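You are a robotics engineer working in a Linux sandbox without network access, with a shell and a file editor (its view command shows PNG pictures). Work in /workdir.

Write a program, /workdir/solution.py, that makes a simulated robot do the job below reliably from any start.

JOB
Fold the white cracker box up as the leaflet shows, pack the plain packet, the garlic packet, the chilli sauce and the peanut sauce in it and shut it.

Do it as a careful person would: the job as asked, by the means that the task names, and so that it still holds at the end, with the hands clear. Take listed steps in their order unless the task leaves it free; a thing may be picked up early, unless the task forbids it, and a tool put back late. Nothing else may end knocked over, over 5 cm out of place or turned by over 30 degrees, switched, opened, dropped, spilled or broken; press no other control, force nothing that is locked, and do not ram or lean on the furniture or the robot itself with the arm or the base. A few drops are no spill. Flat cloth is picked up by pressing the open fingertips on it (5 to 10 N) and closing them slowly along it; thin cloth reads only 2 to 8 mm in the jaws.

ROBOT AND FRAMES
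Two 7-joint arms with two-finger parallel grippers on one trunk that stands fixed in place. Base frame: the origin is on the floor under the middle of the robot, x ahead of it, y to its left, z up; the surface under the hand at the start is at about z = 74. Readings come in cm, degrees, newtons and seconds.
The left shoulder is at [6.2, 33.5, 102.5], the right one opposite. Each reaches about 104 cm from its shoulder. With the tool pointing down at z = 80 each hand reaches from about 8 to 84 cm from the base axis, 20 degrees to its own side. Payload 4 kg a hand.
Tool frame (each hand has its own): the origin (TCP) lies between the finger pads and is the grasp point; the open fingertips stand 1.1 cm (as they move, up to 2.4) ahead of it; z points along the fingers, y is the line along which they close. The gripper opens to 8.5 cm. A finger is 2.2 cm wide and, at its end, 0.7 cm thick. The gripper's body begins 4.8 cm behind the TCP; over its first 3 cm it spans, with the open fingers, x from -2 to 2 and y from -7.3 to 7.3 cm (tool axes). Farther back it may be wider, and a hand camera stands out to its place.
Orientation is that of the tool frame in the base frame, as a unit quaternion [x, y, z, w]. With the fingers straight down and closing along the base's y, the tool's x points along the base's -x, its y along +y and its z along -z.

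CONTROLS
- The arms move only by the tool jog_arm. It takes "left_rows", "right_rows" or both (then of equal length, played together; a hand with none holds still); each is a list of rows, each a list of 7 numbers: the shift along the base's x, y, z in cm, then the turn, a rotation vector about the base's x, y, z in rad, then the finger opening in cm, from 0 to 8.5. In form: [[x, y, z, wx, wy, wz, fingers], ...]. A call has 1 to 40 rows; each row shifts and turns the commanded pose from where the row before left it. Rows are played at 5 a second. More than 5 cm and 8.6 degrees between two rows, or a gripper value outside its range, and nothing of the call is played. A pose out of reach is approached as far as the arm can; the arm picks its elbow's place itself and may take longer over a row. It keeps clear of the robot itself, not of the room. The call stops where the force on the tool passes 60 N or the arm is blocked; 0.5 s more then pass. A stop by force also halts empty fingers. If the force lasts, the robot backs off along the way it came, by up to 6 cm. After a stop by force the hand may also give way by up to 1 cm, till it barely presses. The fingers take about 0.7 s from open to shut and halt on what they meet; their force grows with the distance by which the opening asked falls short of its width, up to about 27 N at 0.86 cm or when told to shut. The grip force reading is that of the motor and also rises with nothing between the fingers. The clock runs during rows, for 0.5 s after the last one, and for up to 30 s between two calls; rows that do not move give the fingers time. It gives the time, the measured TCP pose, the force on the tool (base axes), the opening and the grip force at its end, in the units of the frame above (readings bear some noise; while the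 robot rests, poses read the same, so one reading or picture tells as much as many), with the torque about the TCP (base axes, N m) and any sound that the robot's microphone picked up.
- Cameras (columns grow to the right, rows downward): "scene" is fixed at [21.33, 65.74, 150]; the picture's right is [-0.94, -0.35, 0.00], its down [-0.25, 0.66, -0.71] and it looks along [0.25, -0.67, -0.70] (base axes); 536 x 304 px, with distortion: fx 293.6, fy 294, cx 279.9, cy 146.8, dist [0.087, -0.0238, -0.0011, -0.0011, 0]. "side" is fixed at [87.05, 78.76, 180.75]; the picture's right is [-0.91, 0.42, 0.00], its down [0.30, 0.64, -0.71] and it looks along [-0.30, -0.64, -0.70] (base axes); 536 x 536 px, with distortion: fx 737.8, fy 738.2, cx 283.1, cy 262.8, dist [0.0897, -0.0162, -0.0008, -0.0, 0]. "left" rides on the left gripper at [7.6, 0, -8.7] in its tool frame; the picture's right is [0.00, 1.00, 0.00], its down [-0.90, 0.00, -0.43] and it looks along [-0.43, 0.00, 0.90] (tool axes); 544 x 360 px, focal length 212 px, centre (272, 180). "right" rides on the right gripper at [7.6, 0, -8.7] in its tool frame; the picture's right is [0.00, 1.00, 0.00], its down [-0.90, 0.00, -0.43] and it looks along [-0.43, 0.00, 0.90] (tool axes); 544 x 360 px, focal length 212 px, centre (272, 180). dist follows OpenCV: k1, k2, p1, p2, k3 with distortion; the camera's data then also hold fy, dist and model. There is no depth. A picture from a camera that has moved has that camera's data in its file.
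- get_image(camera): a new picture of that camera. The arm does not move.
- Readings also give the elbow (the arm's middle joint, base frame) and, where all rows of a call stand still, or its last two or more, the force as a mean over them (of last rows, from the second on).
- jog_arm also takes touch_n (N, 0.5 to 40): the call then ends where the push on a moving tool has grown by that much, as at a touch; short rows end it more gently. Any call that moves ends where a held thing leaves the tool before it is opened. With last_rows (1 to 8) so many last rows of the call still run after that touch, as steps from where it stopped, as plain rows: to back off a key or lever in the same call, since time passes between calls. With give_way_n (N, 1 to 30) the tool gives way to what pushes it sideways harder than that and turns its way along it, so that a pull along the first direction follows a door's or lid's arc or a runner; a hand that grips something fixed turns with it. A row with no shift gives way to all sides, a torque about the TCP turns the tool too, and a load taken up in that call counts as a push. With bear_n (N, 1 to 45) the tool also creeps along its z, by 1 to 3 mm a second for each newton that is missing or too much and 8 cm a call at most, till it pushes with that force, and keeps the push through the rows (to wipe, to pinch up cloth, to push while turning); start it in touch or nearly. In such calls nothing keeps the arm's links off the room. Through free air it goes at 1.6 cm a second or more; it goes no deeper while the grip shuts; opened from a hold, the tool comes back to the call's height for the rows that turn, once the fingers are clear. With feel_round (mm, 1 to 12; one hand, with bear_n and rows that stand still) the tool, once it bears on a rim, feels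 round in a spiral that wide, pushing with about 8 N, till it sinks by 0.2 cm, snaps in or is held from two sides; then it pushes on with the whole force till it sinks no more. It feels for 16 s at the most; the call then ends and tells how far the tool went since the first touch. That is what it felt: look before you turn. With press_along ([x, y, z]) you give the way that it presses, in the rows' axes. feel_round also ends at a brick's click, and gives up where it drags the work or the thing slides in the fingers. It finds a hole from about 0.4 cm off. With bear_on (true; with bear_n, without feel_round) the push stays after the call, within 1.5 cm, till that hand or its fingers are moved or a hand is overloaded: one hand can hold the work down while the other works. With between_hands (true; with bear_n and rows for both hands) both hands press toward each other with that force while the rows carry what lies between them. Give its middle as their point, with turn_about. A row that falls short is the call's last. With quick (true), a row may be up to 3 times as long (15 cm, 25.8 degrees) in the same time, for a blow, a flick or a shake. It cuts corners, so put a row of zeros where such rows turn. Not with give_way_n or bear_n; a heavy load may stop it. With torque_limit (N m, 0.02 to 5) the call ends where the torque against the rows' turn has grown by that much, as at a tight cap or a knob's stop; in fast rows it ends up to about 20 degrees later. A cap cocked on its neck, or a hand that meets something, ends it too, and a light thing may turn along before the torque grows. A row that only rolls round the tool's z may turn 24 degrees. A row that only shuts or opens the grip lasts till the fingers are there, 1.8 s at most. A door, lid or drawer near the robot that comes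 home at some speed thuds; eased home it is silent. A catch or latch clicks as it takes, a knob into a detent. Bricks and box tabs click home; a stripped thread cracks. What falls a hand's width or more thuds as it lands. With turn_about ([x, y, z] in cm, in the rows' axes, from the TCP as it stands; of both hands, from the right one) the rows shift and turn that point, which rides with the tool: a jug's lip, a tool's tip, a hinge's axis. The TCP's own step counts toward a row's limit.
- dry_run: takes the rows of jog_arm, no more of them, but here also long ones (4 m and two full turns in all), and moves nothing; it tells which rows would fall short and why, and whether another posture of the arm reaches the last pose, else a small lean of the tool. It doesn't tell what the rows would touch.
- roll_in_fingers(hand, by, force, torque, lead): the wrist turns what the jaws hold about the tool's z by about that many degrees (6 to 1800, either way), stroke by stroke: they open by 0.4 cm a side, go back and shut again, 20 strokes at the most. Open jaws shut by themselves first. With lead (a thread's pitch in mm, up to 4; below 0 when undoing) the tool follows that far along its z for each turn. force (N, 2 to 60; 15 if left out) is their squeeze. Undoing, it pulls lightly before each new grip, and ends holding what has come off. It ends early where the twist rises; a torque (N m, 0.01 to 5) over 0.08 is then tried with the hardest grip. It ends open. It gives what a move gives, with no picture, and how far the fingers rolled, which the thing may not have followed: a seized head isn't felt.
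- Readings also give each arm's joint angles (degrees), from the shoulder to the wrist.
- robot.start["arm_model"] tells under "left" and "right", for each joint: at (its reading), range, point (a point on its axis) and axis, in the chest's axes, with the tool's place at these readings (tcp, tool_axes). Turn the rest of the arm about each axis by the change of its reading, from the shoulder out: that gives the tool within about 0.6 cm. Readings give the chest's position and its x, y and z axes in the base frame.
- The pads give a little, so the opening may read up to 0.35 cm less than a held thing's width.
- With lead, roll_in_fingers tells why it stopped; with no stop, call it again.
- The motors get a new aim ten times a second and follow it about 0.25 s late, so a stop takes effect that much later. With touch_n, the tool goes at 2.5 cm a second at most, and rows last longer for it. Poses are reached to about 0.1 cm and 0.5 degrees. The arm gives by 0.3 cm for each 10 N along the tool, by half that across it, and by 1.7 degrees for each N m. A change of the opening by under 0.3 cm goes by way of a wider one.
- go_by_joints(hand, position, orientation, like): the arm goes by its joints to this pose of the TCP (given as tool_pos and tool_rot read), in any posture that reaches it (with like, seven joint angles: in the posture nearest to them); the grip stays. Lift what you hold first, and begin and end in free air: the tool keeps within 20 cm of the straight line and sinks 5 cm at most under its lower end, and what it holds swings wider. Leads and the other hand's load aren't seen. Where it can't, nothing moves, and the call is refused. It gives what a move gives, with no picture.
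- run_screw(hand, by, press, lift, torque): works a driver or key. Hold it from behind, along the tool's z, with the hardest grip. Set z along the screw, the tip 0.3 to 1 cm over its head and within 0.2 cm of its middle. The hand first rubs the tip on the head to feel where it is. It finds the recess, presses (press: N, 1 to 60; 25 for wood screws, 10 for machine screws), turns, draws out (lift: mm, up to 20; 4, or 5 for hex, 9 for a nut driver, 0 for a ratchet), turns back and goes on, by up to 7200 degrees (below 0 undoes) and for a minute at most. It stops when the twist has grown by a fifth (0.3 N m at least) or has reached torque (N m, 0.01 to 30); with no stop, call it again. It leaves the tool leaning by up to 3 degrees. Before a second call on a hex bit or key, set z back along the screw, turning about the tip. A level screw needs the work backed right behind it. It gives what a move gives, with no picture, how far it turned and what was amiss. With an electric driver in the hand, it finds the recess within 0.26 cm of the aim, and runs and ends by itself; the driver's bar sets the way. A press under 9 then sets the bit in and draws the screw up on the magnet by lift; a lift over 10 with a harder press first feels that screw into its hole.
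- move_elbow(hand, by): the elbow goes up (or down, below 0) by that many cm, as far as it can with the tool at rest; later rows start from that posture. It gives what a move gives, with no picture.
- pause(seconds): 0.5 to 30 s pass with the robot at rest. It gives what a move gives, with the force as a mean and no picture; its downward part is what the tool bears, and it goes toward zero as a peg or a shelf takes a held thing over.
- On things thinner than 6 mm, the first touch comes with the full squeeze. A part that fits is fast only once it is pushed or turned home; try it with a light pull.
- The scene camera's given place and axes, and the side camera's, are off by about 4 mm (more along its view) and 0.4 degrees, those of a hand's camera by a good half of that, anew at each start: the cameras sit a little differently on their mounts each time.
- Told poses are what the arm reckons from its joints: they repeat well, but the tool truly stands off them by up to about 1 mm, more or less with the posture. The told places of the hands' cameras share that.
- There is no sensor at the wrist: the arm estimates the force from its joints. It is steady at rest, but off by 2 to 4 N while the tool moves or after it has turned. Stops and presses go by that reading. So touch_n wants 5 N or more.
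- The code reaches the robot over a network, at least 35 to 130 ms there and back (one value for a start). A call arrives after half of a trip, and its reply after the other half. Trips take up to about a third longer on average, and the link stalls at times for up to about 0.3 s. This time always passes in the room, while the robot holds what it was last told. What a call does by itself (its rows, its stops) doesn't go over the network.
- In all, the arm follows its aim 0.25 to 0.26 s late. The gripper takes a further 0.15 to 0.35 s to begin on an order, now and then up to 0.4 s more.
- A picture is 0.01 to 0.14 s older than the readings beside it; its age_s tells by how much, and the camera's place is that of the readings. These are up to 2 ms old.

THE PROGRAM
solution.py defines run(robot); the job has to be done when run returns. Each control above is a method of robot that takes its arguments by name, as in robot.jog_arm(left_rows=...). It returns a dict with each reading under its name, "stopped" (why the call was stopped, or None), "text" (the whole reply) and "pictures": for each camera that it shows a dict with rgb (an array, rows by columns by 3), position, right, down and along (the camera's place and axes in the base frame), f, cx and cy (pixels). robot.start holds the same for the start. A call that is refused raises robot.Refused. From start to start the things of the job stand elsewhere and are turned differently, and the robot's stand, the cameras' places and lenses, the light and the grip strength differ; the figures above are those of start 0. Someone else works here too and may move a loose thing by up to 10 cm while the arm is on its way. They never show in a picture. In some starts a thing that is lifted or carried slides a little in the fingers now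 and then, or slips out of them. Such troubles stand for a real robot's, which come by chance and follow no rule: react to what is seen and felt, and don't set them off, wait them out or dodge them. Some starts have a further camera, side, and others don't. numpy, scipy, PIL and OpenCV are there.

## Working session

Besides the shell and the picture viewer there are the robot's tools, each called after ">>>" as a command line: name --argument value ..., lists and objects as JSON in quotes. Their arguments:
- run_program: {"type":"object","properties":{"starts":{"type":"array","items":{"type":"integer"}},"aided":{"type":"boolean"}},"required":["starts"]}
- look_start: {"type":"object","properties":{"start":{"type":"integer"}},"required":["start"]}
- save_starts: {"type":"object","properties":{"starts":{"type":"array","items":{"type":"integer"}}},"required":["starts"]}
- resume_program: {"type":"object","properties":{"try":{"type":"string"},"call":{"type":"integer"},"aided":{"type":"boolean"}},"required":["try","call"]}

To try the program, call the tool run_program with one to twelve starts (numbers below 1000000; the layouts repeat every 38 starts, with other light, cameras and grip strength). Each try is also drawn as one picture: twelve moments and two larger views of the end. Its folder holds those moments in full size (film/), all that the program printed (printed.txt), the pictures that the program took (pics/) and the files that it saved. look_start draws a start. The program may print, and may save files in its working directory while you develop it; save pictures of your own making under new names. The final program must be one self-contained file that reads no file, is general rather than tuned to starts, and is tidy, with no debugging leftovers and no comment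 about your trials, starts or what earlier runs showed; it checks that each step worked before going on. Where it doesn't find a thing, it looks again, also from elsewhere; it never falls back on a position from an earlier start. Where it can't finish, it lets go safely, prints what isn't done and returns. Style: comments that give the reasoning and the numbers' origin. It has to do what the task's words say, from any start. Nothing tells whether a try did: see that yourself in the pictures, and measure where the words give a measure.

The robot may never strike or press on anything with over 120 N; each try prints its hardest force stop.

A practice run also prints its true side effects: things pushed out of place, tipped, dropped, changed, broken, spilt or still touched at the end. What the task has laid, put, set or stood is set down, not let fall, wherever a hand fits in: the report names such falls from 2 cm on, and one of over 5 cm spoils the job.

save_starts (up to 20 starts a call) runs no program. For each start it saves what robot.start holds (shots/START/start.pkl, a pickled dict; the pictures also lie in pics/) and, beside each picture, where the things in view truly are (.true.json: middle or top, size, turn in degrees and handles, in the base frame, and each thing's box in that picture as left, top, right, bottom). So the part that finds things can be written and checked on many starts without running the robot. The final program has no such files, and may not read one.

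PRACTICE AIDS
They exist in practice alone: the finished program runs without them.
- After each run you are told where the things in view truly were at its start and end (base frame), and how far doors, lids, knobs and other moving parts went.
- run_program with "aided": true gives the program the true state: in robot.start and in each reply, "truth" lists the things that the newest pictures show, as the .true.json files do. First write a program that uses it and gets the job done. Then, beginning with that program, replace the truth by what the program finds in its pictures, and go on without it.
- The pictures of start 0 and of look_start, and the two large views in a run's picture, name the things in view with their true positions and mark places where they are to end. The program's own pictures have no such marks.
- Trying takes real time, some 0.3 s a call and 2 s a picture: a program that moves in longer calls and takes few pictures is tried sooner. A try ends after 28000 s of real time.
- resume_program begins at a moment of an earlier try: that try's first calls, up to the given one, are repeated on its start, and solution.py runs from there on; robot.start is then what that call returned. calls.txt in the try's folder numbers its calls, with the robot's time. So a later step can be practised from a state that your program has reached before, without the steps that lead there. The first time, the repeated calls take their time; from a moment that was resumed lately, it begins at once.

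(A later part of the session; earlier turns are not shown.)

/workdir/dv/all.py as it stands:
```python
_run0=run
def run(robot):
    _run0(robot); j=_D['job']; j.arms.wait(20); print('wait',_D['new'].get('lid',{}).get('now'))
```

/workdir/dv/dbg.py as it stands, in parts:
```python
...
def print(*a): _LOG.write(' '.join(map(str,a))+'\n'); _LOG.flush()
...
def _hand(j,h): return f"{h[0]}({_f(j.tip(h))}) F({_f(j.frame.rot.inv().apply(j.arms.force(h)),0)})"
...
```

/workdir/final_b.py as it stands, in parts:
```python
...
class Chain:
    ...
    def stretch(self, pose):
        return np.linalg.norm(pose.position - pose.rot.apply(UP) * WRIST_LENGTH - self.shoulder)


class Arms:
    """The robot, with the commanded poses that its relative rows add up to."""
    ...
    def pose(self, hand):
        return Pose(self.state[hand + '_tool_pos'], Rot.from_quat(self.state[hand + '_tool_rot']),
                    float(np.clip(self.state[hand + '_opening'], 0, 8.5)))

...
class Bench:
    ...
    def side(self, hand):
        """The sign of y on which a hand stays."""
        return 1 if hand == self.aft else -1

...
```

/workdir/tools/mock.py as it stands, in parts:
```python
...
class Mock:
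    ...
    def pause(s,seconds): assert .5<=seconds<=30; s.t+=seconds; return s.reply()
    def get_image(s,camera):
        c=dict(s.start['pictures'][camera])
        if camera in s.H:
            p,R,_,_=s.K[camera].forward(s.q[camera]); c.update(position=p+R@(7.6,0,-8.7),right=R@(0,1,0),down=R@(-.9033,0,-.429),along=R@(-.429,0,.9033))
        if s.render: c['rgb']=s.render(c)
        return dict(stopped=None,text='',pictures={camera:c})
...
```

View /tmp/m1.png

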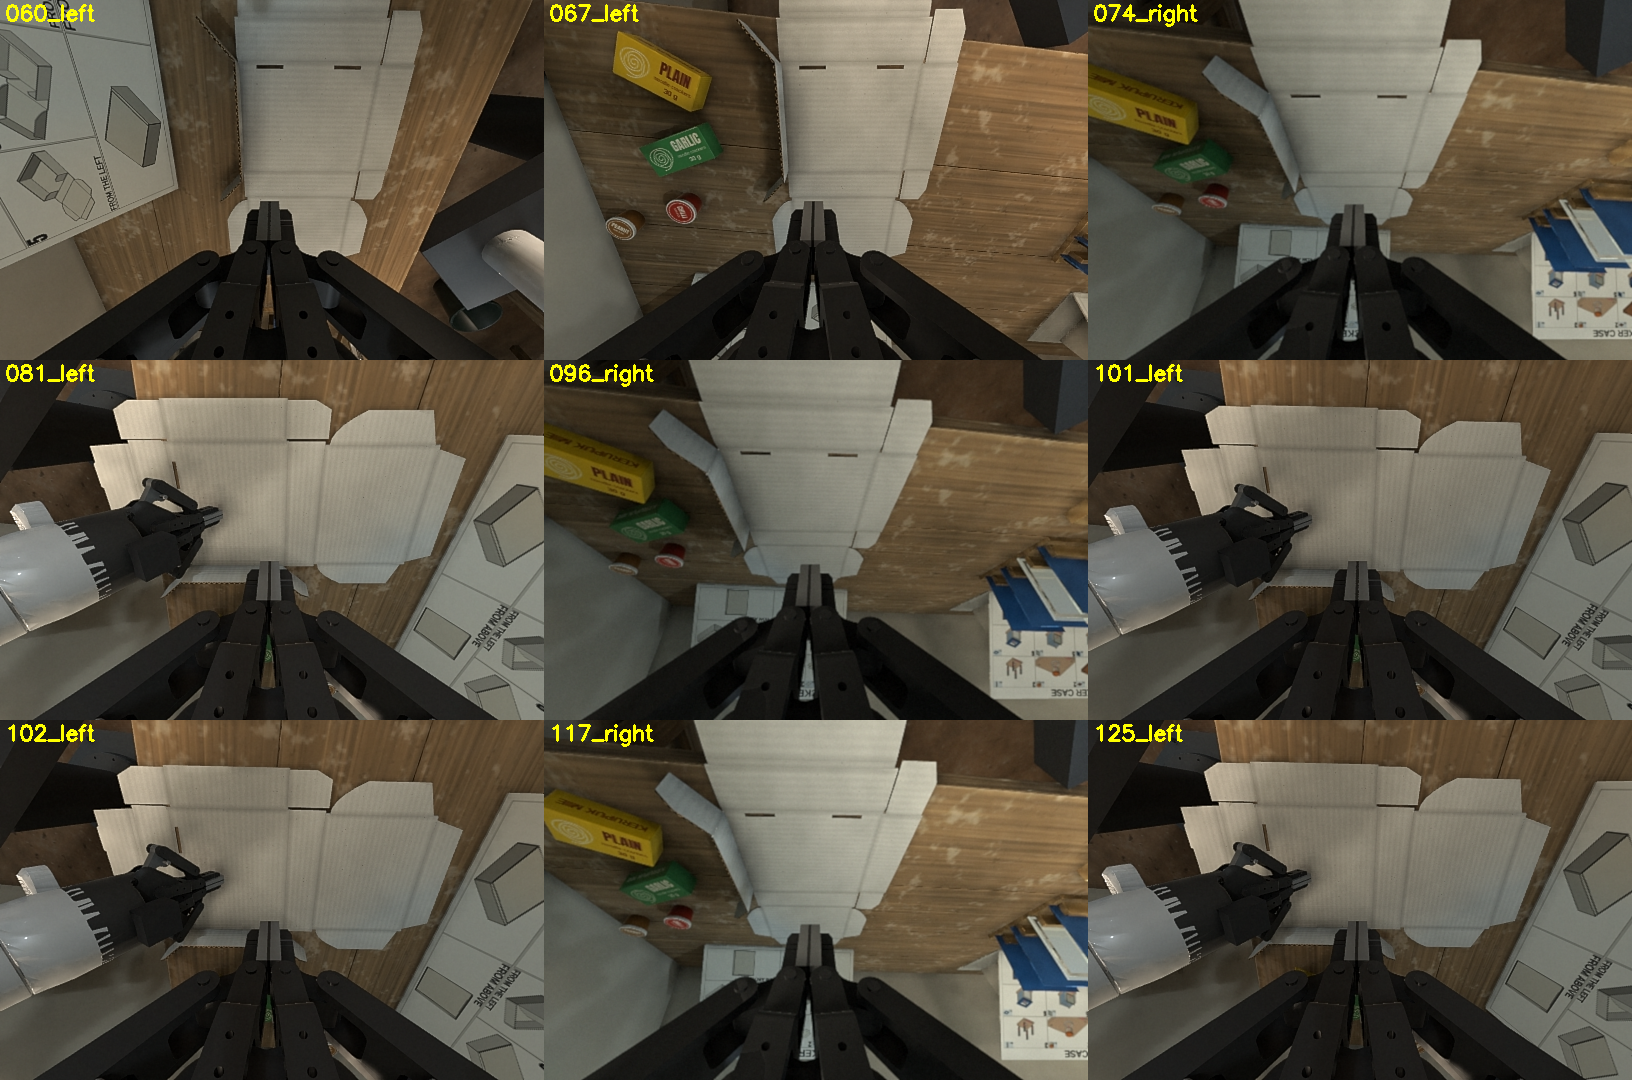

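View /tmp/m2.png

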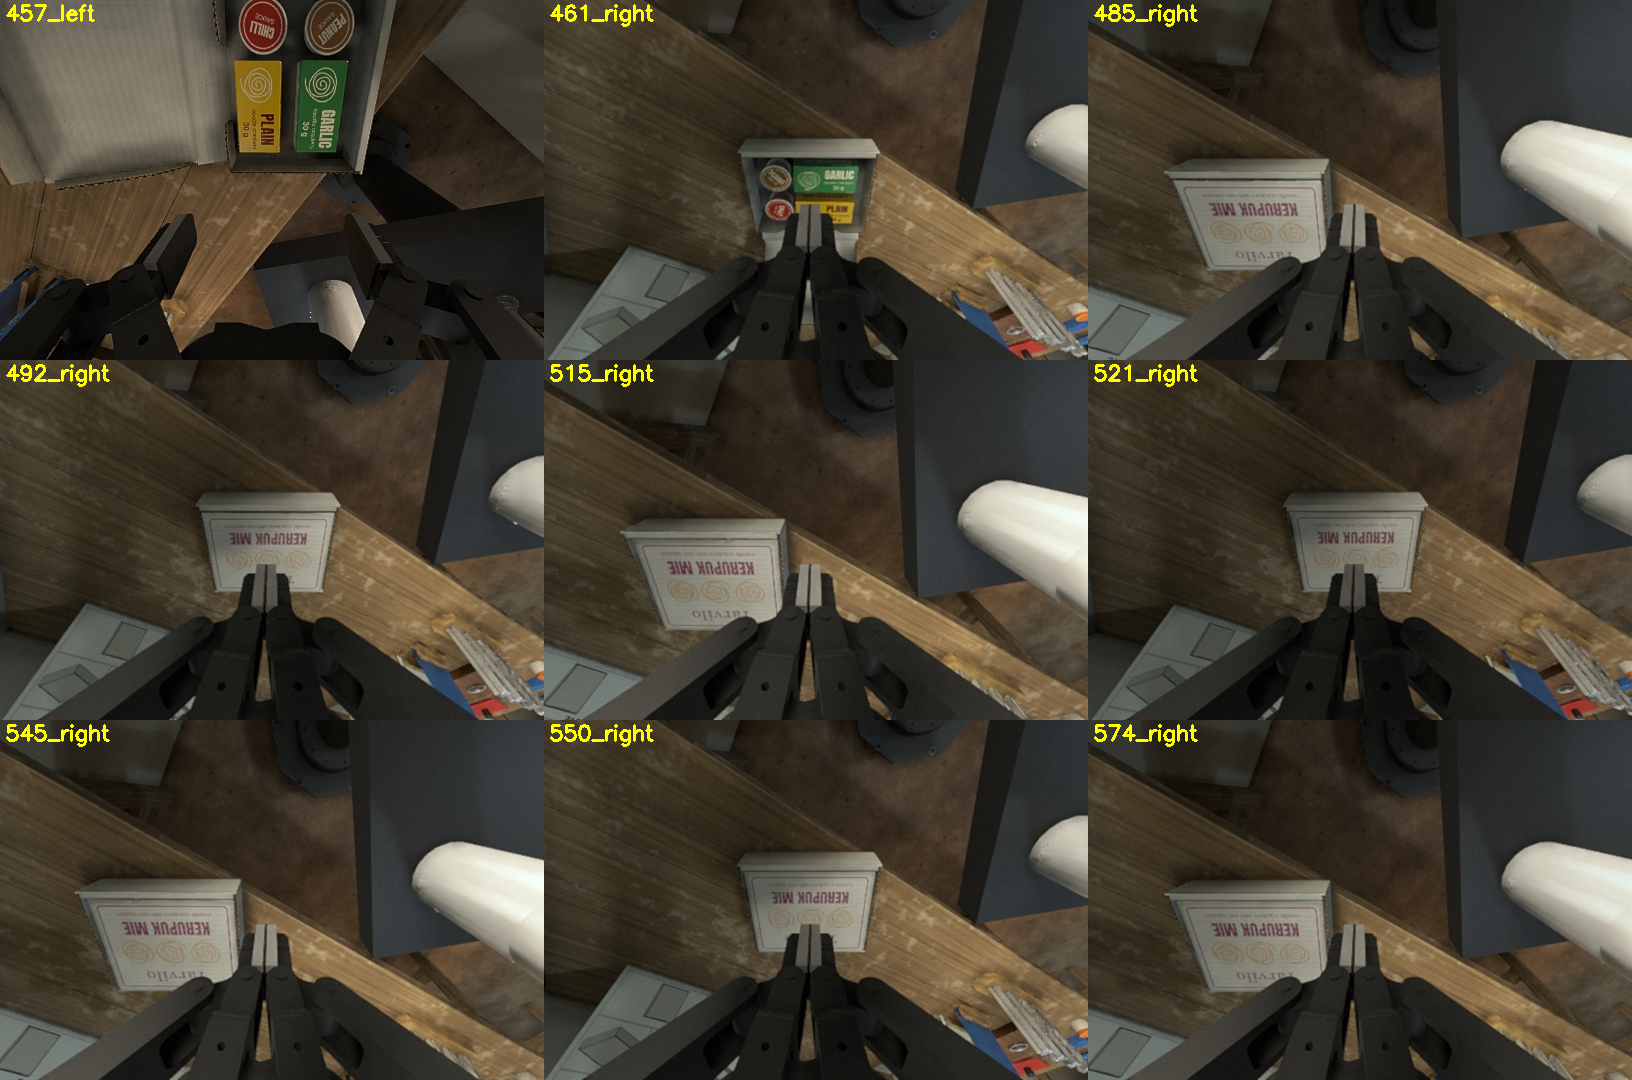

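```bash
cd /workdir && cp -r src src_v8 && cat > solution.py <<'E'
def run(robot):
    s = robot.start
    for k in ('time','left_tool_pos','left_wrist_force','right_tool_pos','right_tool_rot','right_wrist_force','right_torque','left_elbow','right_elbow','left_joint angles','right_joint angles'):
        print(k, s.get(k))
    r = robot.pause(seconds=1)
    print(r['left_wrist_force'], r['right_wrist_force'])
    robot.get_image(camera='side'); robot.get_image(camera='scene')
E
cat src/10_model.py; sed -n 1,319p src/20_vision.py
```

```text
# ---------------------------------------------------------------------------------------
# The blank. Its measures were read off pictures of the flat card.
# ---------------------------------------------------------------------------------------

CARD = 0.3          # thickness; the creases lie at half of it
SIDE_X, SIDE_LEN = 9.65, 4.85
EAR_Y = 7.8
FRONT_Y, TOP_Y, INNER_Y, TABS_Y = -8.15, -12.97, -13.64, -18.35
BACK_Y, LID_Y, FLAP_Y, FLAP_LEN = 8.17, 12.98, 28.23, 4.05
WING_X, WING_LEN = 9.19, 4.05
TAB_X = 5.3
WALL_TOP = 5.1      # height of the folded walls
NEAR, FAR = -1, 1   # the sign of x on the two sides of the box


def _strip(y0, half0, y1, half1):
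    return [(-half0, y0), (half0, y0), (half1, y1), (-half1, y1)]


def _panels():
    """name: (parent, point on the crease, direction away from it, convex outline)"""
    panels = {
        'floor': (None, None, None, _strip(FRONT_Y, SIDE_X, BACK_Y, SIDE_X)),
        'front': ('floor', EY * FRONT_Y, -EY, _strip(TOP_Y, 9.6, FRONT_Y, 9.6)),
        'top': ('front', EY * TOP_Y, -EY, _strip(INNER_Y, 9.45, TOP_Y, 9.45)),
        'inner': ('top', EY * INNER_Y, -EY, _strip(TABS_Y, 9.1, INNER_Y, 9.4)),
        'back': ('floor', EY * BACK_Y, EY, _strip(BACK_Y, 9.6, LID_Y, 9.6)),
        'lid': ('back', EY * LID_Y, EY, _strip(LID_Y, 9.25, FLAP_Y, 9.25)),
        'flap': ('lid', EY * FLAP_Y, EY, _strip(FLAP_Y, 8.8, FLAP_Y + FLAP_LEN, 7.6)),
    }
    for s in (NEAR, FAR):
        def mirrored(points):
            return [(s * x, y) for x, y in points]
        edge = SIDE_X + SIDE_LEN
        panels['side', s] = ('floor', EX * s * SIDE_X, EX * s, mirrored(
            [(SIDE_X, -EAR_Y), (edge, -EAR_Y), (edge, EAR_Y), (SIDE_X, EAR_Y)]))
        panels['front ear', s] = (('side', s), -EY * EAR_Y, -EY, mirrored(
            [(9.9, -EAR_Y), (14.3, -EAR_Y), (14.3, -11.9), (13.3, -13.85), (9.9, -13.85)]))
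        panels['back ear', s] = (('side', s), EY * EAR_Y, EY, mirrored(
            [(9.9, EAR_Y), (14.3, EAR_Y), (14.3, 11.35), (13.3, 13.35), (9.9, 13.35)]))
        panels['tab', s] = ('inner', None, None, mirrored(
            [(3.7, TABS_Y), (6.9, TABS_Y), (6.7, TABS_Y - 0.28), (3.9, TABS_Y - 0.28)]))
        panels['wing', s] = ('lid', EX * s * WING_X, EX * s, mirrored(
            [(WING_X, 13.4), (10.4, 13.9), (11.2, 14.6), (12.5, 16.4), (13.24, 17.9),
             (13.24, 26.1), (WING_X, 27.6)]))
    return panels


PANELS = _panels()


def card_faces(frame, angles):
    """Both faces of every panel in the base frame, for the given crease angles."""
    moved, faces = {None: (frame.rot.as_matrix(), frame.origin)}, {}
    for name, (parent, crease, outward, outline) in PANELS.items():
        rot, shift = moved[parent]
        if angles.get(name):
            fold = turn(np.cross(outward, UP), angles[name]).as_matrix()
            pivot = crease + UP * CARD / 2
            rot, shift = rot @ fold, shift + rot @ (pivot - fold @ pivot)
        moved[name] = rot, shift
        flat = np.array([[(x, y, z) for x, y in outline] for z in (0.0, CARD)])
        faces[name] = flat @ rot.T + shift
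    return faces


def lid_point(back, lid, along, inside=0.0):
    """(y, z) of a point of the lid, so far from its crease and so far off its inner face."""
    (c1, s1), (c2, s2) = cs(back), cs(back + lid)
    wall = LID_Y - BACK_Y
    return (BACK_Y + wall * c1 + along * c2 - inside * s2,
            CARD / 2 + wall * s1 + along * s2 + inside * c2)


# ---------------------------------------------------------------------------------------
# Seeing. Ratios of the colour channels do not change in shadow: log(R/B) is about 0.6
# higher on the wooden table than on the white card, whatever the light's cast.
# ---------------------------------------------------------------------------------------

# Where the open or shut fingers can be in a hand camera's picture (columns, rows).
OWN_FINGERS = np.array([[(0, 360), (0, 275), (120, 250), (160, 200), (200, 205), (195, 300),
                         (349, 300), (344, 205), (384, 200), (424, 250), (544, 275), (544, 360)],
                        [(0, 360), (0, 330), (130, 285), (215, 250), (245, 205), (260, 205),
                         (284, 205), (299, 205), (329, 250), (414, 285), (544, 330), (544, 360)]])
BLEED = 0.5         # pixels by which bright card seems to reach beyond its edge
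MAP_STEP = 0.5      # cell size of the views from above
MAP_X, MAP_Y = np.meshgrid(np.arange(10, 110, MAP_STEP), np.arange(-70, 100, MAP_STEP),
                           indexing='ij')
MAP = np.dstack([MAP_X, MAP_Y, np.full_like(MAP_X, TABLE_Z)])


class View:
    """A picture with its camera. `mount` corrects a hand camera's told place."""

    def __init__(self, camera, picture, opening=0.0, mount=None):
        self.camera, self.told = camera, picture
        self.hand = camera if camera in HANDS else None
        self.mount = np.zeros(6) if mount is None else mount
        self.axes = np.array([picture['right'], picture['down'], picture['along']], float)
        self.focal = vec(picture['f'], picture.get('fy') or picture['f'])
        self.centre = vec(picture['cx'], picture['cy'])
        log = np.log(cv2.GaussianBlur(picture['rgb'].astype(np.float32), (0, 0), 0.7) + 4)
        # Channels: warmth, redness (green against the mean of red and blue), brightness.
        self.colour = np.dstack([log[..., 0] - log[..., 2],
                                 (log[..., 0] + log[..., 2]) / 2 - log[..., 1], log.mean(2)])
        if self.hand:
            own = np.zeros(log.shape[:2], np.uint8)
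            cv2.fillPoly(own, [OWN_FINGERS[int(opening < 1)]], 1)
            if 1 <= opening < 8:
                own[200:] = 1
            self.colour[own > 0] = np.nan

    def place(self, mount=None):
        mount = self.mount if mount is None else mount
        return (self.told['position'] + mount[:3] @ self.axes,
                Rot.from_rotvec(np.radians(mount[3:])).as_matrix() @ self.axes)

    def project(self, points, mount=None):
        eye, axes = self.place(mount)
        local = (points - eye) @ axes.T
        depth = np.where(local[..., 2] > 1, local[..., 2], np.nan)
        x, y = local[..., 0] / depth, local[..., 1] / depth
        if self.told.get('dist') is not None:
            k1, k2, p1, p2, k3 = self.told['dist']
            r = x * x + y * y
            r = np.where(r < 2.2, r, np.nan)    # farther out the lens formula folds back
            gain = 1 + k1 * r + k2 * r ** 2 + k3 * r ** 3
            x, y = (x * gain + 2 * p1 * x * y + p2 * (r + 2 * x * x),
                    y * gain + p1 * (r + 2 * y * y) + 2 * p2 * x * y)
        return np.stack([x, y], -1) * self.focal + self.centre

    def rays(self, pixels):
        """The directions in which a hand camera sees the pixels."""
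        flat = (pixels - self.centre) / self.focal
        return np.concatenate([flat, np.ones_like(flat[..., :1])], -1) @ self.place()[1]

    def sample(self, pixels):
        """Colours at a two-dimensional array of pixels; NaN where nothing is seen."""
        at = np.nan_to_num(pixels - 0.25, nan=-9).astype(np.float32)
        return cv2.remap(self.colour, at[..., 0], at[..., 1], cv2.INTER_LINEAR,
                         borderValue=(np.nan,) * 3)

    def at(self, points):
        return self.sample(self.project(points))


def paint(polygons):
    """Mask on the map's grid of polygons given in the base frame."""
    mask = np.zeros(MAP_X.shape, np.uint8)
    for polygon in polygons:
        cells = (polygon[:, :2] - MAP[0, 0, :2]) / MAP_STEP
        cv2.fillConvexPoly(mask, np.round(cells[:, ::-1] * 16).astype(np.int32), 1, shift=4)
    return mask


def footprint(frame, angles):
    return paint(faces[1] for faces in card_faces(frame, angles).values())


def behind(eye, points, height=TABLE_Z):
    """Where the rays from the eye through the points meet a level plane."""
    return eye + (points - eye) * ((height - eye[2]) / (points - eye)[..., 2])[..., None]


def grown(mask, by):
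    size = 2 * int(round(by / MAP_STEP)) + 1
    return cv2.dilate(mask, cv2.getStructuringElement(cv2.MORPH_ELLIPSE, (size, size)))


def unlike_card(colour):
    """Warmth, raised for the green packet: that is as cold as card, but its redness is -0.9."""
    return colour[..., 0] + 2 * np.clip(-colour[..., 1] - 0.2, 0, None)


def search_box(view, frame, angles, turns, within):
    """Rough pose of the box so far round `frame`, and how well it matches (0 to 1).

    Tries the headings `turns` off that of `frame`, with the outline that the box shows there.
    """
    warmth = unlike_card(view.at(MAP + UP * CARD)[::2, ::2])
    known = np.isfinite(warmth)
    if known.sum() < 500:
        return frame, 0.0
    low, high = np.percentile(warmth[known], (12, 85))
    pale = np.nan_to_num(np.clip(2.5 * ((low + high) / 2 - warmth) / (high - low), -1, 1))
    reach, best = 37, (frame, 0.0)  # the blank with its border lies within 37 of the origin
    pale = np.pad(pale.astype(np.float32), reach)
    middle, eye = np.array(MAP_X.shape) // 4, view.place()[0]
    shift = MAP[2 * middle[0], 2 * middle[1]] - frame.origin
    for yaw in frame.yaw + turns:
        faces = card_faces(Frame(*frame.origin[:2], yaw), angles)
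        inside = paint(behind(eye, both[1], TABLE_Z + CARD) + shift for both in faces.values())
        border = grown(inside, 2.5) - inside
        # Card inside and wood all round weigh the same, so a white wall scores nothing.
        pattern = cv2.blur(inside / inside.sum() - border / border.sum(), (2, 2))[::2, ::2] * 2
        pattern = pattern[middle[0] - reach:middle[0] + reach + 1,
                          middle[1] - reach:middle[1] + reach + 1]
        score = cv2.matchTemplate(pale, pattern.astype(np.float32), cv2.TM_CCORR)
        score[np.linalg.norm(MAP[::2, ::2] - frame.origin, axis=2) > within] = 0
        i, j = np.unravel_index(score.argmax(), score.shape)
        if score[i, j] > best[1]:
            best = Frame(*MAP[2 * i, 2 * j, :2], wrap(yaw)), float(score[i, j])
    return best


def silhouette(view, faces):
    mask = np.zeros(view.colour.shape[:2], np.uint8)
    for both in faces.values():
        corners = view.project(both.reshape(-1, 3))
        if np.isfinite(corners).all():
            hull = cv2.convexHull(np.round(corners.clip(-5000, 5000) * 16).astype(np.int32))
            cv2.fillConvexPoly(mask, hull, 1, shift=4)
    return mask


def crease_angle(view, frame, angles, wood, name):
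    """The angle of one crease at which the box covers most card and least wood in a view.

    Pale pixels count as card only where they join the box and the map `wood` says that wood lies
    behind them: the leaflet is as pale.
    """
    eye, rays = view.place()[0], view.rays(np.indices(view.colour.shape[1::-1]).T)
    cells = (behind(eye, eye + rays)[..., :2] - MAP[0, 0, :2]).astype(np.float32) / MAP_STEP
    backed = cv2.remap(wood.astype(np.uint8), cells[..., 1], cells[..., 0], cv2.INTER_NEAREST)
    warmth, light = view.colour[..., 0], view.colour[..., 2]
    inside = silhouette(view, card_faces(frame, angles)) > 0
    # Print and shade make much of the card warmer, nearly as warm as worn patches of the table.
    card, bright = np.nanpercentile(warmth[inside], 20), np.nanpercentile(light[inside], 75)
    pale = np.nan_to_num(np.clip((card + 0.3 - warmth) / 0.15, -2, 1))
    parts = cv2.connectedComponents((inside | (pale > 0)).astype(np.uint8), connectivity=4)[1]
    other_hand = light < bright - 1.3
    pale[(pale > 0) & (other_hand | (backed == 0) | (parts != parts[inside].max(initial=0)))] = 0
    tried = np.arange(0, 131, 4.0)
    score = np.array([pale[silhouette(view, card_faces(frame, {**angles, name: t})) > 0].sum()
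                      for t in tried])
    # Of angles that look alike, the expected one is taken.
    return tried[(score - 0.5 * np.abs(tried - angles.get(name, 0))).argmax()]


def ear_angle(view, frame, angles, name):
    """The angle of an ear that stands in, by its brown upper edge over the white card; or None."""
    tried, ridges = np.arange(50, 121, 1.5), []
    for angle in tried:
        back, front = card_faces(frame, {**angles, name: angle})[name]
        edge = np.linspace(*(back + front)[1:3] / 2, 14)[3:]
        across = np.multiply.outer((-1.6, 0, 1.6), front[0] - back[0])
        before, on, after = view.at(edge + across[:, None])[..., 0]
        # Up to half of the edge may have wood behind it.
        ridges.append(np.percentile(np.nan_to_num(on - np.maximum(before, after)), 70))
    return tried[np.argmax(ridges)] if max(ridges) > 0.05 else None


def _rim_samples():
    """Points about 0.7 apart on every panel's outline, as weights of its corners."""
    weights = {}
    for name, (_, _, _, outline) in PANELS.items():
        corners, eye = np.array(outline), np.eye(len(outline))
        at, along = [], []
        for a in range(len(corners)):
            b = (a + 1) % len(corners)
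            count = int(np.linalg.norm(corners[b] - corners[a]) / 0.7)
            for t in (np.arange(count) + 1) / (count + 1):
                at.append(eye[a] * (1 - t) + eye[b] * t)
                along.append((eye[b] - eye[a]) / np.linalg.norm(corners[b] - corners[a]))
        weights[name] = np.array(at), np.array(along)
    return weights


RIM = _rim_samples()
RIM_PANEL = [name for name, (at, _) in RIM.items() for _ in at]


def _on_crease(name):
    """Which rim samples of a panel lie on its own crease or on that of a panel hanging on it."""
    points = RIM[name][0] @ np.array(PANELS[name][3])
    creases = [(crease, outward) for other, (parent, crease, outward, _) in PANELS.items()
               if name in (other, parent) and crease is not None]
    return np.any([np.abs((points - crease[:2]) @ outward[:2]) < 0.1 for crease, outward in creases]
                  + [np.zeros(len(points), bool)], axis=0)


RIM_CUT = ~np.concatenate([_on_crease(name) for name in PANELS])


def rim_points(faces):
    return np.concatenate([RIM[name][0] @ both for name, both in faces.items()], axis=1)


def behind_card(eye, points, faces):
    """Which of the rays from the eye through the points meet the card."""
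    rays, hit = points - eye, np.zeros(len(points), bool)
    for both in faces.values():
        for face in both:
            sides = rays @ np.cross(face - eye, np.roll(face, -1, 0) - eye).T
            hit |= (sides > 0).all(1) | (sides < 0).all(1)
    return hit


def skyline(view, faces):
    """The rim samples that bound the box in a view: index, face, pixel, outward normal."""
    eye, _ = view.place()
    points = rim_points(faces)
    along = np.concatenate([RIM[name][1] @ both[0] for name, both in faces.items()])
    middles = np.array([faces[name].mean((0, 1)) for name in RIM_PANEL])
    out = np.cross(points[0] - eye, along)
    out *= (np.sign(((points[0] - middles) * out).sum(1)) / np.linalg.norm(out, axis=1))[:, None]
    thick = (points[1] - points[0]) / CARD
    outer = ((thick * out).sum(1) > 0).astype(int)
    # A cut edge is as brown as the wood, so where it is in sight the white ends before it.
    across = points[0] - middles
    across -= along * (across * along).sum(1)[:, None]
    across -= thick * (across * thick).sum(1)[:, None]
    brown = RIM_CUT & (((eye - points[0]) * across).sum(1) > 0)
    face, index = np.where(brown, 1 - outer, outer), np.arange(len(outer))
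    strips = view.project(points.mean(0)[brown])
    points, outmost = points[face, index], points[outer, index]
    pixels = view.project(points)
    tangent = view.project(points + along * 0.1) - pixels
    normal = tangent[:, ::-1] * (1, -1) / np.linalg.norm(tangent, axis=1)[:, None]
    normal *= np.sign(((view.project(points + out * 0.1) - pixels) * normal).sum(1))[:, None]
    keep = np.isfinite(normal).all(1)
    keep &= brown | ~(np.linalg.norm(pixels[:, None] - strips, axis=2) < 4).any(1)
    for beyond in (0.08, 0.6):
        keep &= ~behind_card(eye, outmost + out * beyond, faces)
    return index[keep], face[keep], pixels[keep], normal[keep]


def card_edges(view, faces, reach):
    """Where card gives way to wood within `reach` pixels of the expected skyline."""
    index, face, pixels, normal = skyline(view, faces)
    if not len(index):
        return index, face, pixels, normal, np.zeros(0, bool), np.zeros(0, bool)
    steps = np.arange(-reach - 3, reach + 3.1, 0.5)
    colour = view.sample(pixels[:, None] + steps[:, None] * normal[:, None])
    warmth, light = unlike_card(colour), colour[..., 2]
    count = len(steps) - 12

    def band(values, start):
        return sum(values[:, start + k:start + k + count] for k in range(6)) / 6
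    rise = band(warmth, 7) - band(warmth, 0)
    seen = np.isfinite(rise[:, count // 2])
    # The other hand is as colourless as card, but much darker than the wood beside it.
    rise = np.where(band(light, 0) > band(light, 7) - 0.45, np.nan_to_num(rise), 0)
    best = np.clip((rise - 0.004 * np.abs(steps[6:-6])).argmax(1), 1, count - 2)
    rows = np.arange(len(best))
    before, peak, after = (rise[rows, best + k] for k in (-1, 0, 1))
    found = (peak > 0.2) & (peak >= before) & (peak >= after)
    bend = np.minimum(before - 2 * peak + after, -1e-6)
    offset = steps[best + 6] + 0.25 * (before - after) / bend
    return index, face, pixels + offset[:, None] * normal, normal, found, seen


def fit_box(views, frame, angles, loose=(), calibrate=False, reaches=(12, 6, 3, 3)):
    """Fit the box's outline to views of one moment.

    `loose` names crease angles to measure as well; with `calibrate` the mounts of the hand
    cameras are corrected in place. Gives frame, angles and the numbers of rim samples that
    were matched and that were in view.
    """
    loose, angles = list(loose), dict(angles)
    mounts = {v.hand: v.mount for v in views if v.hand} if calibrate else {}
    start = np.r_[frame.pose, BLEED, [angles.get(n, 0.0) for n in loose], *mounts.values()]
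    prior = np.r_[start[:4 + len(loose)], np.zeros(6 * len(mounts))]
    # Spreads: pose, bleed (pixels), angles, and mounts as the job gives them (0.25, 0.25).
    spread = np.r_[3, 3, 8, 0.3, [8] * len(loose), [0.25] * 6 * len(mounts)]

    def unpack(p):
        angles.update(zip(loose, p[4:]))
        return (card_faces(Frame(*p[:3]), angles),
                dict(zip(mounts, p[4 + len(loose):].reshape(-1, 6))))

    def misses(p):
        faces, trial = unpack(p)
        points = rim_points(faces)
        return [((view.project(points[face, index], trial.get(view.hand)) - pixels) * normal)
                .sum(1) + p[3] for view, (index, face, pixels, normal, _, _) in zip(views, edges)]

    def residuals(p):
        # Stray edges count less and less. Neighbouring samples share most of their error, so
        # each is given no more weight than that of a reading good to 3 pixels.
        miss = np.concatenate([np.nan_to_num(m[e[4]]) for m, e in zip(misses(p), edges)])
        soft = reach / 5
        return np.r_[np.sign(miss) * soft * np.sqrt(np.log1p((miss / soft) ** 2)) / 3,
                     (p - prior) / spread]

    p = start
    for reach in reaches:
        edges = [card_edges(view, unpack(p)[0], reach) for view in views]
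        p = least_squares(residuals, p, x_scale=spread, max_nfev=12).x
        for hand, mount in unpack(p)[1].items():
            mounts[hand][:] = mount
    matched = sum((e[4] & (np.abs(m) < 1.5)).sum() for m, e in zip(misses(p), edges))
    return Frame(*p[:3]), angles, matched, sum(e[5].sum() for e in edges)
```

>>> resume_program --try "111_start3573" --call 66

```text
start 3573: the program ran to its end; ended at 191 s after 3 calls; force stops 0; side effects: order box is still touched; order box left side is still touched; picture: runs/112_start3573/film.png
truly, at the start (base frame, cm): white cracker box middle [53.1, 47.2, 74.1], turned 47.0 degrees; plain packet middle [59.7, 15.2, 75.7], turned 112.0 degrees; white cracker box inside top [53.0, 47.3, 74.3], turned 47.0 degrees; garlic packet middle [66.6, 23.0, 75.7], turned 159.0 degrees; chilli sauce middle [75.0, 29.6, 75.7], turned 59.0 degrees; peanut sauce middle [86.5, 25.0, 75.7], turned 102.0 degrees; white cracker box back wall middle [45.4, 54.5, 74.1], turned to -0.0 degrees (shut 90.0, open 0.0); white cracker box lid middle [38.1, 61.4, 74.1], turned to 0.0 degrees (shut 90.0, open 0.0); white cracker box right back ear middle [53.7, 63.2, 74.1], turned to 0.0 degrees (shut 90.0, open 0.0); white cracker box right lid wing middle [45.5, 69.6, 74.1], turned to 0.0 degrees (shut 90.0, open 0.0); white cracker box right side middle [61.4, 56.0, 74.1], turned to 0.0 degrees (shut 90.0, open 0.0); white cracker box left back ear middle [37.2, 45.7, 74.1], turned to 0.0 degrees (shut 90.0, open 0.0); white cracker box left lid wing middle [30.3, 53.6, 74.1], turned to 0.0 degrees (shut 90.0, open 0.0); white cracker box lid flap middle [31.1, 68.0, 74.1], turned to 0.0 degrees (shut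 90.0, open 0.0); white cracker box left side middle [44.8, 38.4, 74.1], turned to 0.0 degrees (shut 90.0, open 0.0); white cracker box front wall middle [60.8, 39.9, 74.1], turned to -0.0 degrees (shut 90.0, open 0.0)
truly, at the end (base frame, cm): white cracker box middle [44.7, 36.2, 74.1], turned -39.0 degrees; plain packet middle [59.7, 15.2, 75.7], turned 112.0 degrees; white cracker box inside top [44.8, 36.4, 74.3], turned -39.0 degrees; garlic packet middle [66.6, 23.0, 75.7], turned 159.0 degrees; chilli sauce middle [75.0, 29.6, 75.7], turned 59.0 degrees; peanut sauce middle [86.5, 25.0, 75.7], turned 102.0 degrees; white cracker box left side middle [35.4, 43.9, 74.2], turned to 0.1 degrees (shut 90.0, open 0.0); white cracker box front wall middle [38.0, 28.1, 74.2], turned to 0.1 degrees (shut 90.0, open 0.0); white cracker box right side middle [52.1, 30.1, 76.6], turned to 89.6 degrees (shut 90.0, open 0.0); white cracker box wall top middle [36.2, 25.9, 74.2], turned to 0.0 degrees (shut 90.0, open 0.0); white cracker box left back ear middle [42.1, 52.0, 74.2], turned to 0.3 degrees (shut 90.0, open 0.0); white cracker box left front ear middle [28.5, 35.6, 74.2], turned to 0.1 degrees (shut 90.0, open 0.0); white cracker box inner wall middle [34.5, 23.9, 74.2], turned to -0.0 degrees (shut 90.0, open 0.0); white cracker box right front ear middle [47.3, 21.1, 76.5], turned to -42.5 degrees (shut 90.0, open 0.0); white cracker box back wall middle [51.4, 44.4, 74.1], turned to 0.0 degrees (shut 90.0, open 0.0); white cracker box right back ear middle [59.8, 36.5, 76.5], turned to -42.6 degrees (shut 90.0, open 0.0)
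truly, parts that move: white cracker box back wall turns from 90 (shut) to 0 (open) degrees: -0 at the start, -0.1 to 0.1 on the way, 0 at the end; white cracker box lid turns from 90 (shut) to 0 (open) degrees: 0 at the start, 0 to 0.1 on the way, 0.1 at the end; white cracker box right back ear turns from 90 (shut) to 0 (open) degrees: 0 at the start, -78.9 to 0.2 on the way, -42.6 at the end; white cracker box right lid wing turns from 90 (shut) to 0 (open) degrees: 0 at the start, 0 to 0 on the way, 0 at the end; white cracker box right side turns from 90 (shut) to 0 (open) degrees: 0 at the start, 0 to 161.2 on the way, 89.6 at the end; white cracker box left back ear turns from 90 (shut) to 0 (open) degrees: 0 at the start, 0 to 0.3 on the way, 0.3 at the end; white cracker box left lid wing turns from 90 (shut) to 0 (open) degrees: 0 at the start, 0 to 0.3 on the way, 0.3 at the end; white cracker box lid flap turns from 90 (shut) to 0 (open) degrees: 0 at the start, 0 to 0 on the way, 0 at the end
time 189.1
left_tool_pos [32.72, 46.02, 76.43]
left_wrist_force [-14.7, 13.2, 6.7]
right_tool_pos [42.55, 33.75, 76.89]
right_tool_rot [-0.41, 0.869, 0.116, 0.251]
right_wrist_force [8.1, -12.9, 30.2]
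right_torque [0.71, 0.31, 0.57]
left_elbow [31.4, 32.99, 136.12]
right_elbow [26.7, -2.6, 122.9]
left_joint angles [1.6, 36.5, 36.2, 134.8, -53.7, 24.3, -61.2]
right_joint angles [56.6, 61.2, -15.6, 70.7, 51.3, 24.8, 127.2]
[-14.6, 13.2, 6.6] [7.7, -12.7, 29.9]
```

>>> resume_program --try "111_start3573" --call 67

```text
start 3573: the program ran to its end; ended at 193 s after 3 calls; force stops 1, the hardest at 60 N; side effects: order box is still touched; picture: runs/113_start3573/film.png
truly, at the start (base frame, cm): white cracker box middle [53.1, 47.2, 74.1], turned 47.0 degrees; plain packet middle [59.7, 15.2, 75.7], turned 112.0 degrees; white cracker box inside top [53.0, 47.3, 74.3], turned 47.0 degrees; garlic packet middle [66.6, 23.0, 75.7], turned 159.0 degrees; chilli sauce middle [75.0, 29.6, 75.7], turned 59.0 degrees; peanut sauce middle [86.5, 25.0, 75.7], turned 102.0 degrees; white cracker box back wall middle [45.4, 54.5, 74.1], turned to -0.0 degrees (shut 90.0, open 0.0); white cracker box lid middle [38.1, 61.4, 74.1], turned to 0.0 degrees (shut 90.0, open 0.0); white cracker box right back ear middle [53.7, 63.2, 74.1], turned to 0.0 degrees (shut 90.0, open 0.0); white cracker box right lid wing middle [45.5, 69.6, 74.1], turned to 0.0 degrees (shut 90.0, open 0.0); white cracker box right side middle [61.4, 56.0, 74.1], turned to 0.0 degrees (shut 90.0, open 0.0); white cracker box left back ear middle [37.2, 45.7, 74.1], turned to 0.0 degrees (shut 90.0, open 0.0); white cracker box left lid wing middle [30.3, 53.6, 74.1], turned to 0.0 degrees (shut 90.0, open 0.0); white cracker box lid flap middle [31.1, 68.0, 74.1], turned to 0.0 degrees (shut 90.0, open 0.0); white cracker box left side middle [44.8, 38.4, 74.1],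 turned to 0.0 degrees (shut 90.0, open 0.0); white cracker box front wall middle [60.8, 39.9, 74.1], turned to -0.0 degrees (shut 90.0, open 0.0)
truly, at the end (base frame, cm): white cracker box middle [45.2, 35.5, 74.1], turned -41.0 degrees; plain packet middle [59.7, 15.2, 75.7], turned 112.0 degrees; white cracker box inside top [45.3, 35.7, 74.3], turned -41.0 degrees; garlic packet middle [66.6, 23.0, 75.7], turned 159.0 degrees; chilli sauce middle [75.0, 29.6, 75.7], turned 59.0 degrees; peanut sauce middle [86.5, 25.0, 75.7], turned 102.0 degrees; white cracker box left side middle [36.1, 43.4, 74.2], turned to 1.7 degrees (shut 90.0, open 0.0); white cracker box front wall middle [38.3, 27.5, 74.2], turned to 0.5 degrees (shut 90.0, open 0.0); white cracker box wall top middle [36.6, 25.4, 74.2], turned to 0.0 degrees (shut 90.0, open 0.0); white cracker box right side middle [52.6, 29.3, 76.6], turned to 89.6 degrees (shut 90.0, open 0.0); white cracker box left back ear middle [42.9, 51.4, 74.2], turned to 0.3 degrees (shut 90.0, open 0.0); white cracker box left front ear middle [29.1, 35.2, 74.2], turned to 0.3 degrees (shut 90.0, open 0.0); white cracker box inner wall middle [34.8, 23.4, 74.2], turned to -0.0 degrees (shut 90.0, open 0.0); white cracker box right front ear middle [47.6, 20.4, 76.5], turned to -42.5 degrees (shut 90.0, open 0.0); white cracker box back wall middle [52.1, 43.6, 74.2], turned to 0.2 degrees (shut 90.0, open 0.0); white cracker box right back ear middle [60.3, 35.5, 76.5], turned to -42.6 degrees (shut 90.0, open 0.0)
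truly, parts that move: white cracker box back wall turns from 90 (shut) to 0 (open) degrees: -0 at the start, -0 to 0.2 on the way, 0.2 at the end; white cracker box lid turns from 90 (shut) to 0 (open) degrees: 0 at the start, 0 to 0 on the way, 0 at the end; white cracker box right back ear turns from 90 (shut) to 0 (open) degrees: 0 at the start, -42.6 to 0 on the way, -42.6 at the end; white cracker box right lid wing turns from 90 (shut) to 0 (open) degrees: 0 at the start, 0 to 0 on the way, 0 at the end; white cracker box right side turns from 90 (shut) to 0 (open) degrees: 0 at the start, 0 to 89.6 on the way, 89.6 at the end; white cracker box left back ear turns from 90 (shut) to 0 (open) degrees: 0 at the start, 0 to 0.3 on the way, 0.3 at the end; white cracker box left lid wing turns from 90 (shut) to 0 (open) degrees: 0 at the start, 0 to 0 on the way, 0 at the end; white cracker box lid flap turns from 90 (shut) to 0 (open) degrees: 0 at the start, 0 to 0 on the way, 0 at the end
time 191.3
left_tool_pos [33.36, 45.58, 77.91]
left_wrist_force [2.0, -0.8, -0.2]
right_tool_pos [42.57, 33.49, 76.95]
right_tool_rot [-0.411, 0.869, 0.113, 0.252]
right_wrist_force [-0.2, -9.8, 2.9]
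right_torque [0.79, 0.18, 0.47]
left_elbow [29.92, 32.1, 137.09]
right_elbow [26.51, -2.61, 123.21]
left_joint angles [3.9, 34.1, 38.7, 134.3, -50.4, 26.7, -64.1]
right_joint angles [56.9, 60.8, -15.1, 71.3, 51.6, 24.6, 126.7]
[1.9, -1.0, -0.5] [-2.0, -8.9, 4.0]
```

```bash
cd /workdir && ls runs/112_start3573/pics runs/113_start3573/pics; python3 - <<'E'
import cv2,numpy as np,glob
rows=[]
for r in ('112','113'):
    a=cv2.imread(sorted(glob.glob(f'runs/{r}_start3573/pics/*side.png'))[-1]); b=cv2.imread(sorted(glob.glob(f'runs/{r}_start3573/pics/*scene.png'))[-1])
    b=cv2.resize(b,None,fx=536/304,fy=536/304)
    rows.append(np.hstack([a,b]))
cv2.imwrite('/tmp/m1.png',np.vstack(rows))
E
```

```text
runs/112_start3573/pics:
088_side.json
088_side.png
089_scene.json
089_scene.png

runs/113_start3573/pics:
090_side.json
090_side.png
091_scene.json
091_scene.png
```

View /tmp/m1.png

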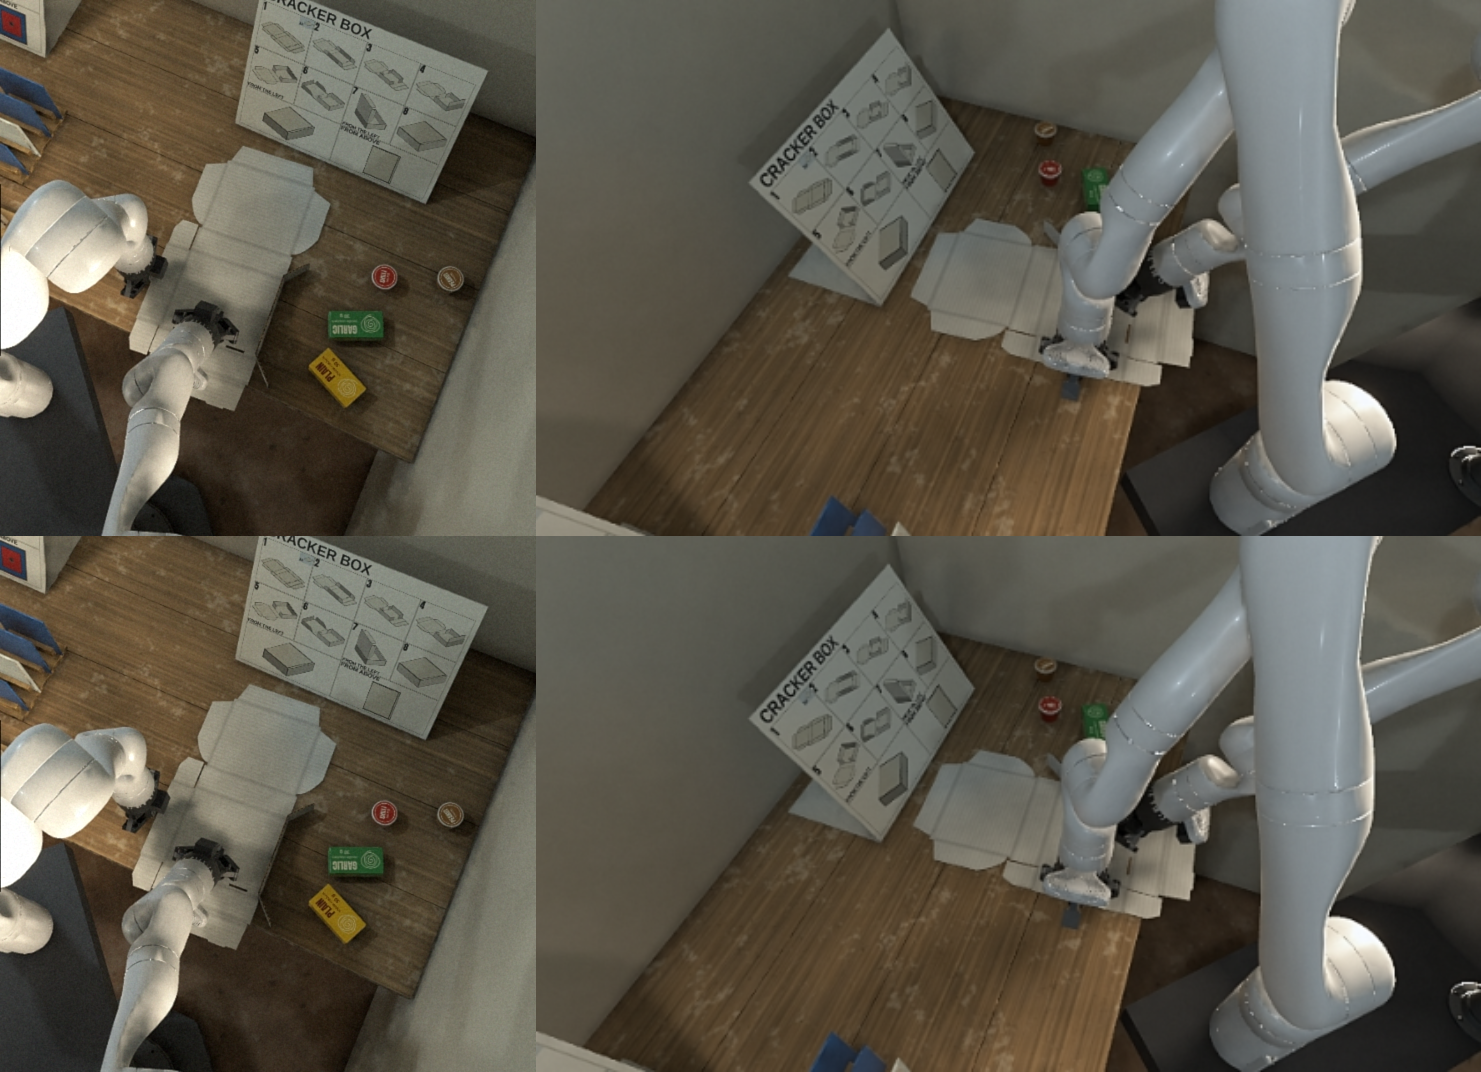

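```bash
cd /workdir && cat src/24_table.py && cat > dv/e10.py <<'E'
_jog0=Arms.jog
def _jog1(self,hand,*p,**k):
    try: return _jog0(self,hand,*p,**k)
    finally:
        j=_D['job']
        if j and j.holding and 'bear_n' in k: print('   press',hand[0],k['bear_n'],'hold',_hand(j,j.holding),'str %.1f'%self.chain[j.holding].stretch(self.pose(j.holding)))
Arms.jog=_jog1
E
./build all.py e10.py && grep -l "remote\|-> " /dev/null; ls -d runs/*_start* | awk -F'start' '{ if ($2%38==1) print $0}' | tr '\n' ' '
```

```text
class Table:
    """What the views have shown of the table: free wood, its near edge and its right end."""

    def __init__(self):
        self.colour = {}    # camera: the wood's colour, taken from a ring round the blank
        self.free, self.card, self.clutter = np.zeros((3, *MAP_X.shape), bool)
        self.frame = None   # at the corner where the near edge meets the wall, x along the wall
        self.likeness = []

    def add(self, view, frame, over_racks=False):
        seen, card = view.at(MAP), footprint(frame, {})
        known = np.isfinite(seen[..., 0])
        ring = seen[(grown(card, 5) > grown(card, 1.5)) & known]
        if len(ring) > (400 if view.camera in self.colour else 100):
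            self.colour[view.camera] = np.median(ring, 0)
        self.card = grown(card, 1) > 0
        if view.camera in self.colour:
            off = cv2.blur(np.nan_to_num(seen - self.colour[view.camera]), (3, 3))
            known = (grown(1 - known.astype(np.uint8), 0.5) | grown(card, 1)) == 0
            # Shadows are warmer and darker. The floor is as warm as the table, but redder.
            wood = (np.abs(off - (0.1, 0, -0.2)) < (0.3, 0.04, 0.9)).all(2)
            self.free |= known & wood
            # Beyond the lid stand racks of thin posts, between which every cell shows wood in
            # some view. There one view from close above is enough to count a cell as taken.
            if over_racks:
                beyond = self.frame.local(MAP)[..., 1] > self.frame.local(frame.world(EY * 24))[1]
                self.clutter = known & ~wood & beyond
            likeness = np.exp(-((off / (0.25, 0.04, 0.8)) ** 2).sum(2))
            self.likeness.append(np.where(known, likeness, np.nan))

    def find_borders(self, frame):
        """The two square lines at which the views agree best that the wood ends."""
        slopes = np.nansum([np.gradient(v) for v in self.likeness], axis=0)
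        cells = MAP[..., :2] - frame.origin[:2]
        close = np.linalg.norm(cells, axis=2) < 70
        cells, slopes, free = cells[close], slopes[:, close].T, self.free[close]

        def border(normal, near, far, top=None):
            bins = np.arange(-far, -near, MAP_STEP)
            weights = slopes @ normal * (1 if top is None else top)
            rise = np.histogram(cells @ normal, bins, weights=weights)[0]
            rise = np.convolve(rise, (1, 2, 3, 3, 3, 2, 1), 'same') / 3
            if top is not None:     # a row of goods makes a line too, but has wood beyond it
                beyond = np.histogram(cells[top & free] @ normal + 3, bins)[0].cumsum()
                rise *= np.exp(-beyond * MAP_STEP ** 2 / 200)
            return rise.max(), bins[rise.argmax()] + MAP_STEP / 2
        best = 0
        for heading in frame.yaw + np.arange(-40, 41):
            inward, leftward = vec(*cs(heading)), vec(*cs(heading + 90))
            first, edge = border(inward, 6, 32)
            second, end = border(leftward, 25, 65, cells @ inward > edge)
            if first + second > best:
                best = first + second
                self.frame = Frame(*(frame.origin[:2] + edge * inward + end * leftward), heading)

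    def top(self):
        return self.frame.local(MAP)[..., 0] > 1.5

    def wood(self):
        return (self.free | self.card) & self.top()

    def room(self, outlines=(), least=2.0):
        """A function that gives the distance of points from whatever stands on the table
        and is at least so wide."""
        top = self.top()

        def without_specks(mask, size):
            return cv2.morphologyEx(mask.astype(np.uint8), cv2.MORPH_OPEN, np.ones((size, size)))
        # The racks' wooden feet reach about 3 beyond their posts.
        taken = without_specks(top & ~self.wood(), int(least / MAP_STEP))
        taken |= grown(without_specks(top & self.clutter, 2), 3)
        taken[self.card] = 0
        taken |= paint(outlines)
        field = (cv2.distanceTransform(1 - taken, cv2.DIST_L2, 5)
                 - cv2.distanceTransform(taken, cv2.DIST_L2, 5)) * MAP_STEP

        def room(points):
            cells = np.round((points[..., :2] - MAP[0, 0, :2]) / MAP_STEP).astype(int)
            cells = cells.clip(0, np.array(field.shape) - 1)
            return field[cells[..., 0], cells[..., 1]]
        return room
runs/073_start39 runs/080_start1 runs/081_start1 runs/082_start1 runs/083_start1 runs/084_start1 runs/085_start1 runs/086_start1 runs/087_start1 runs/093_start1331 runs/094_start2015 runs/101_start2585 runs/102_start2585 runs/104_start3079 runs/105_start2585 runs/108_start3117 runs/111_start3573 runs/112_start3573 runs/113_start3573 
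```

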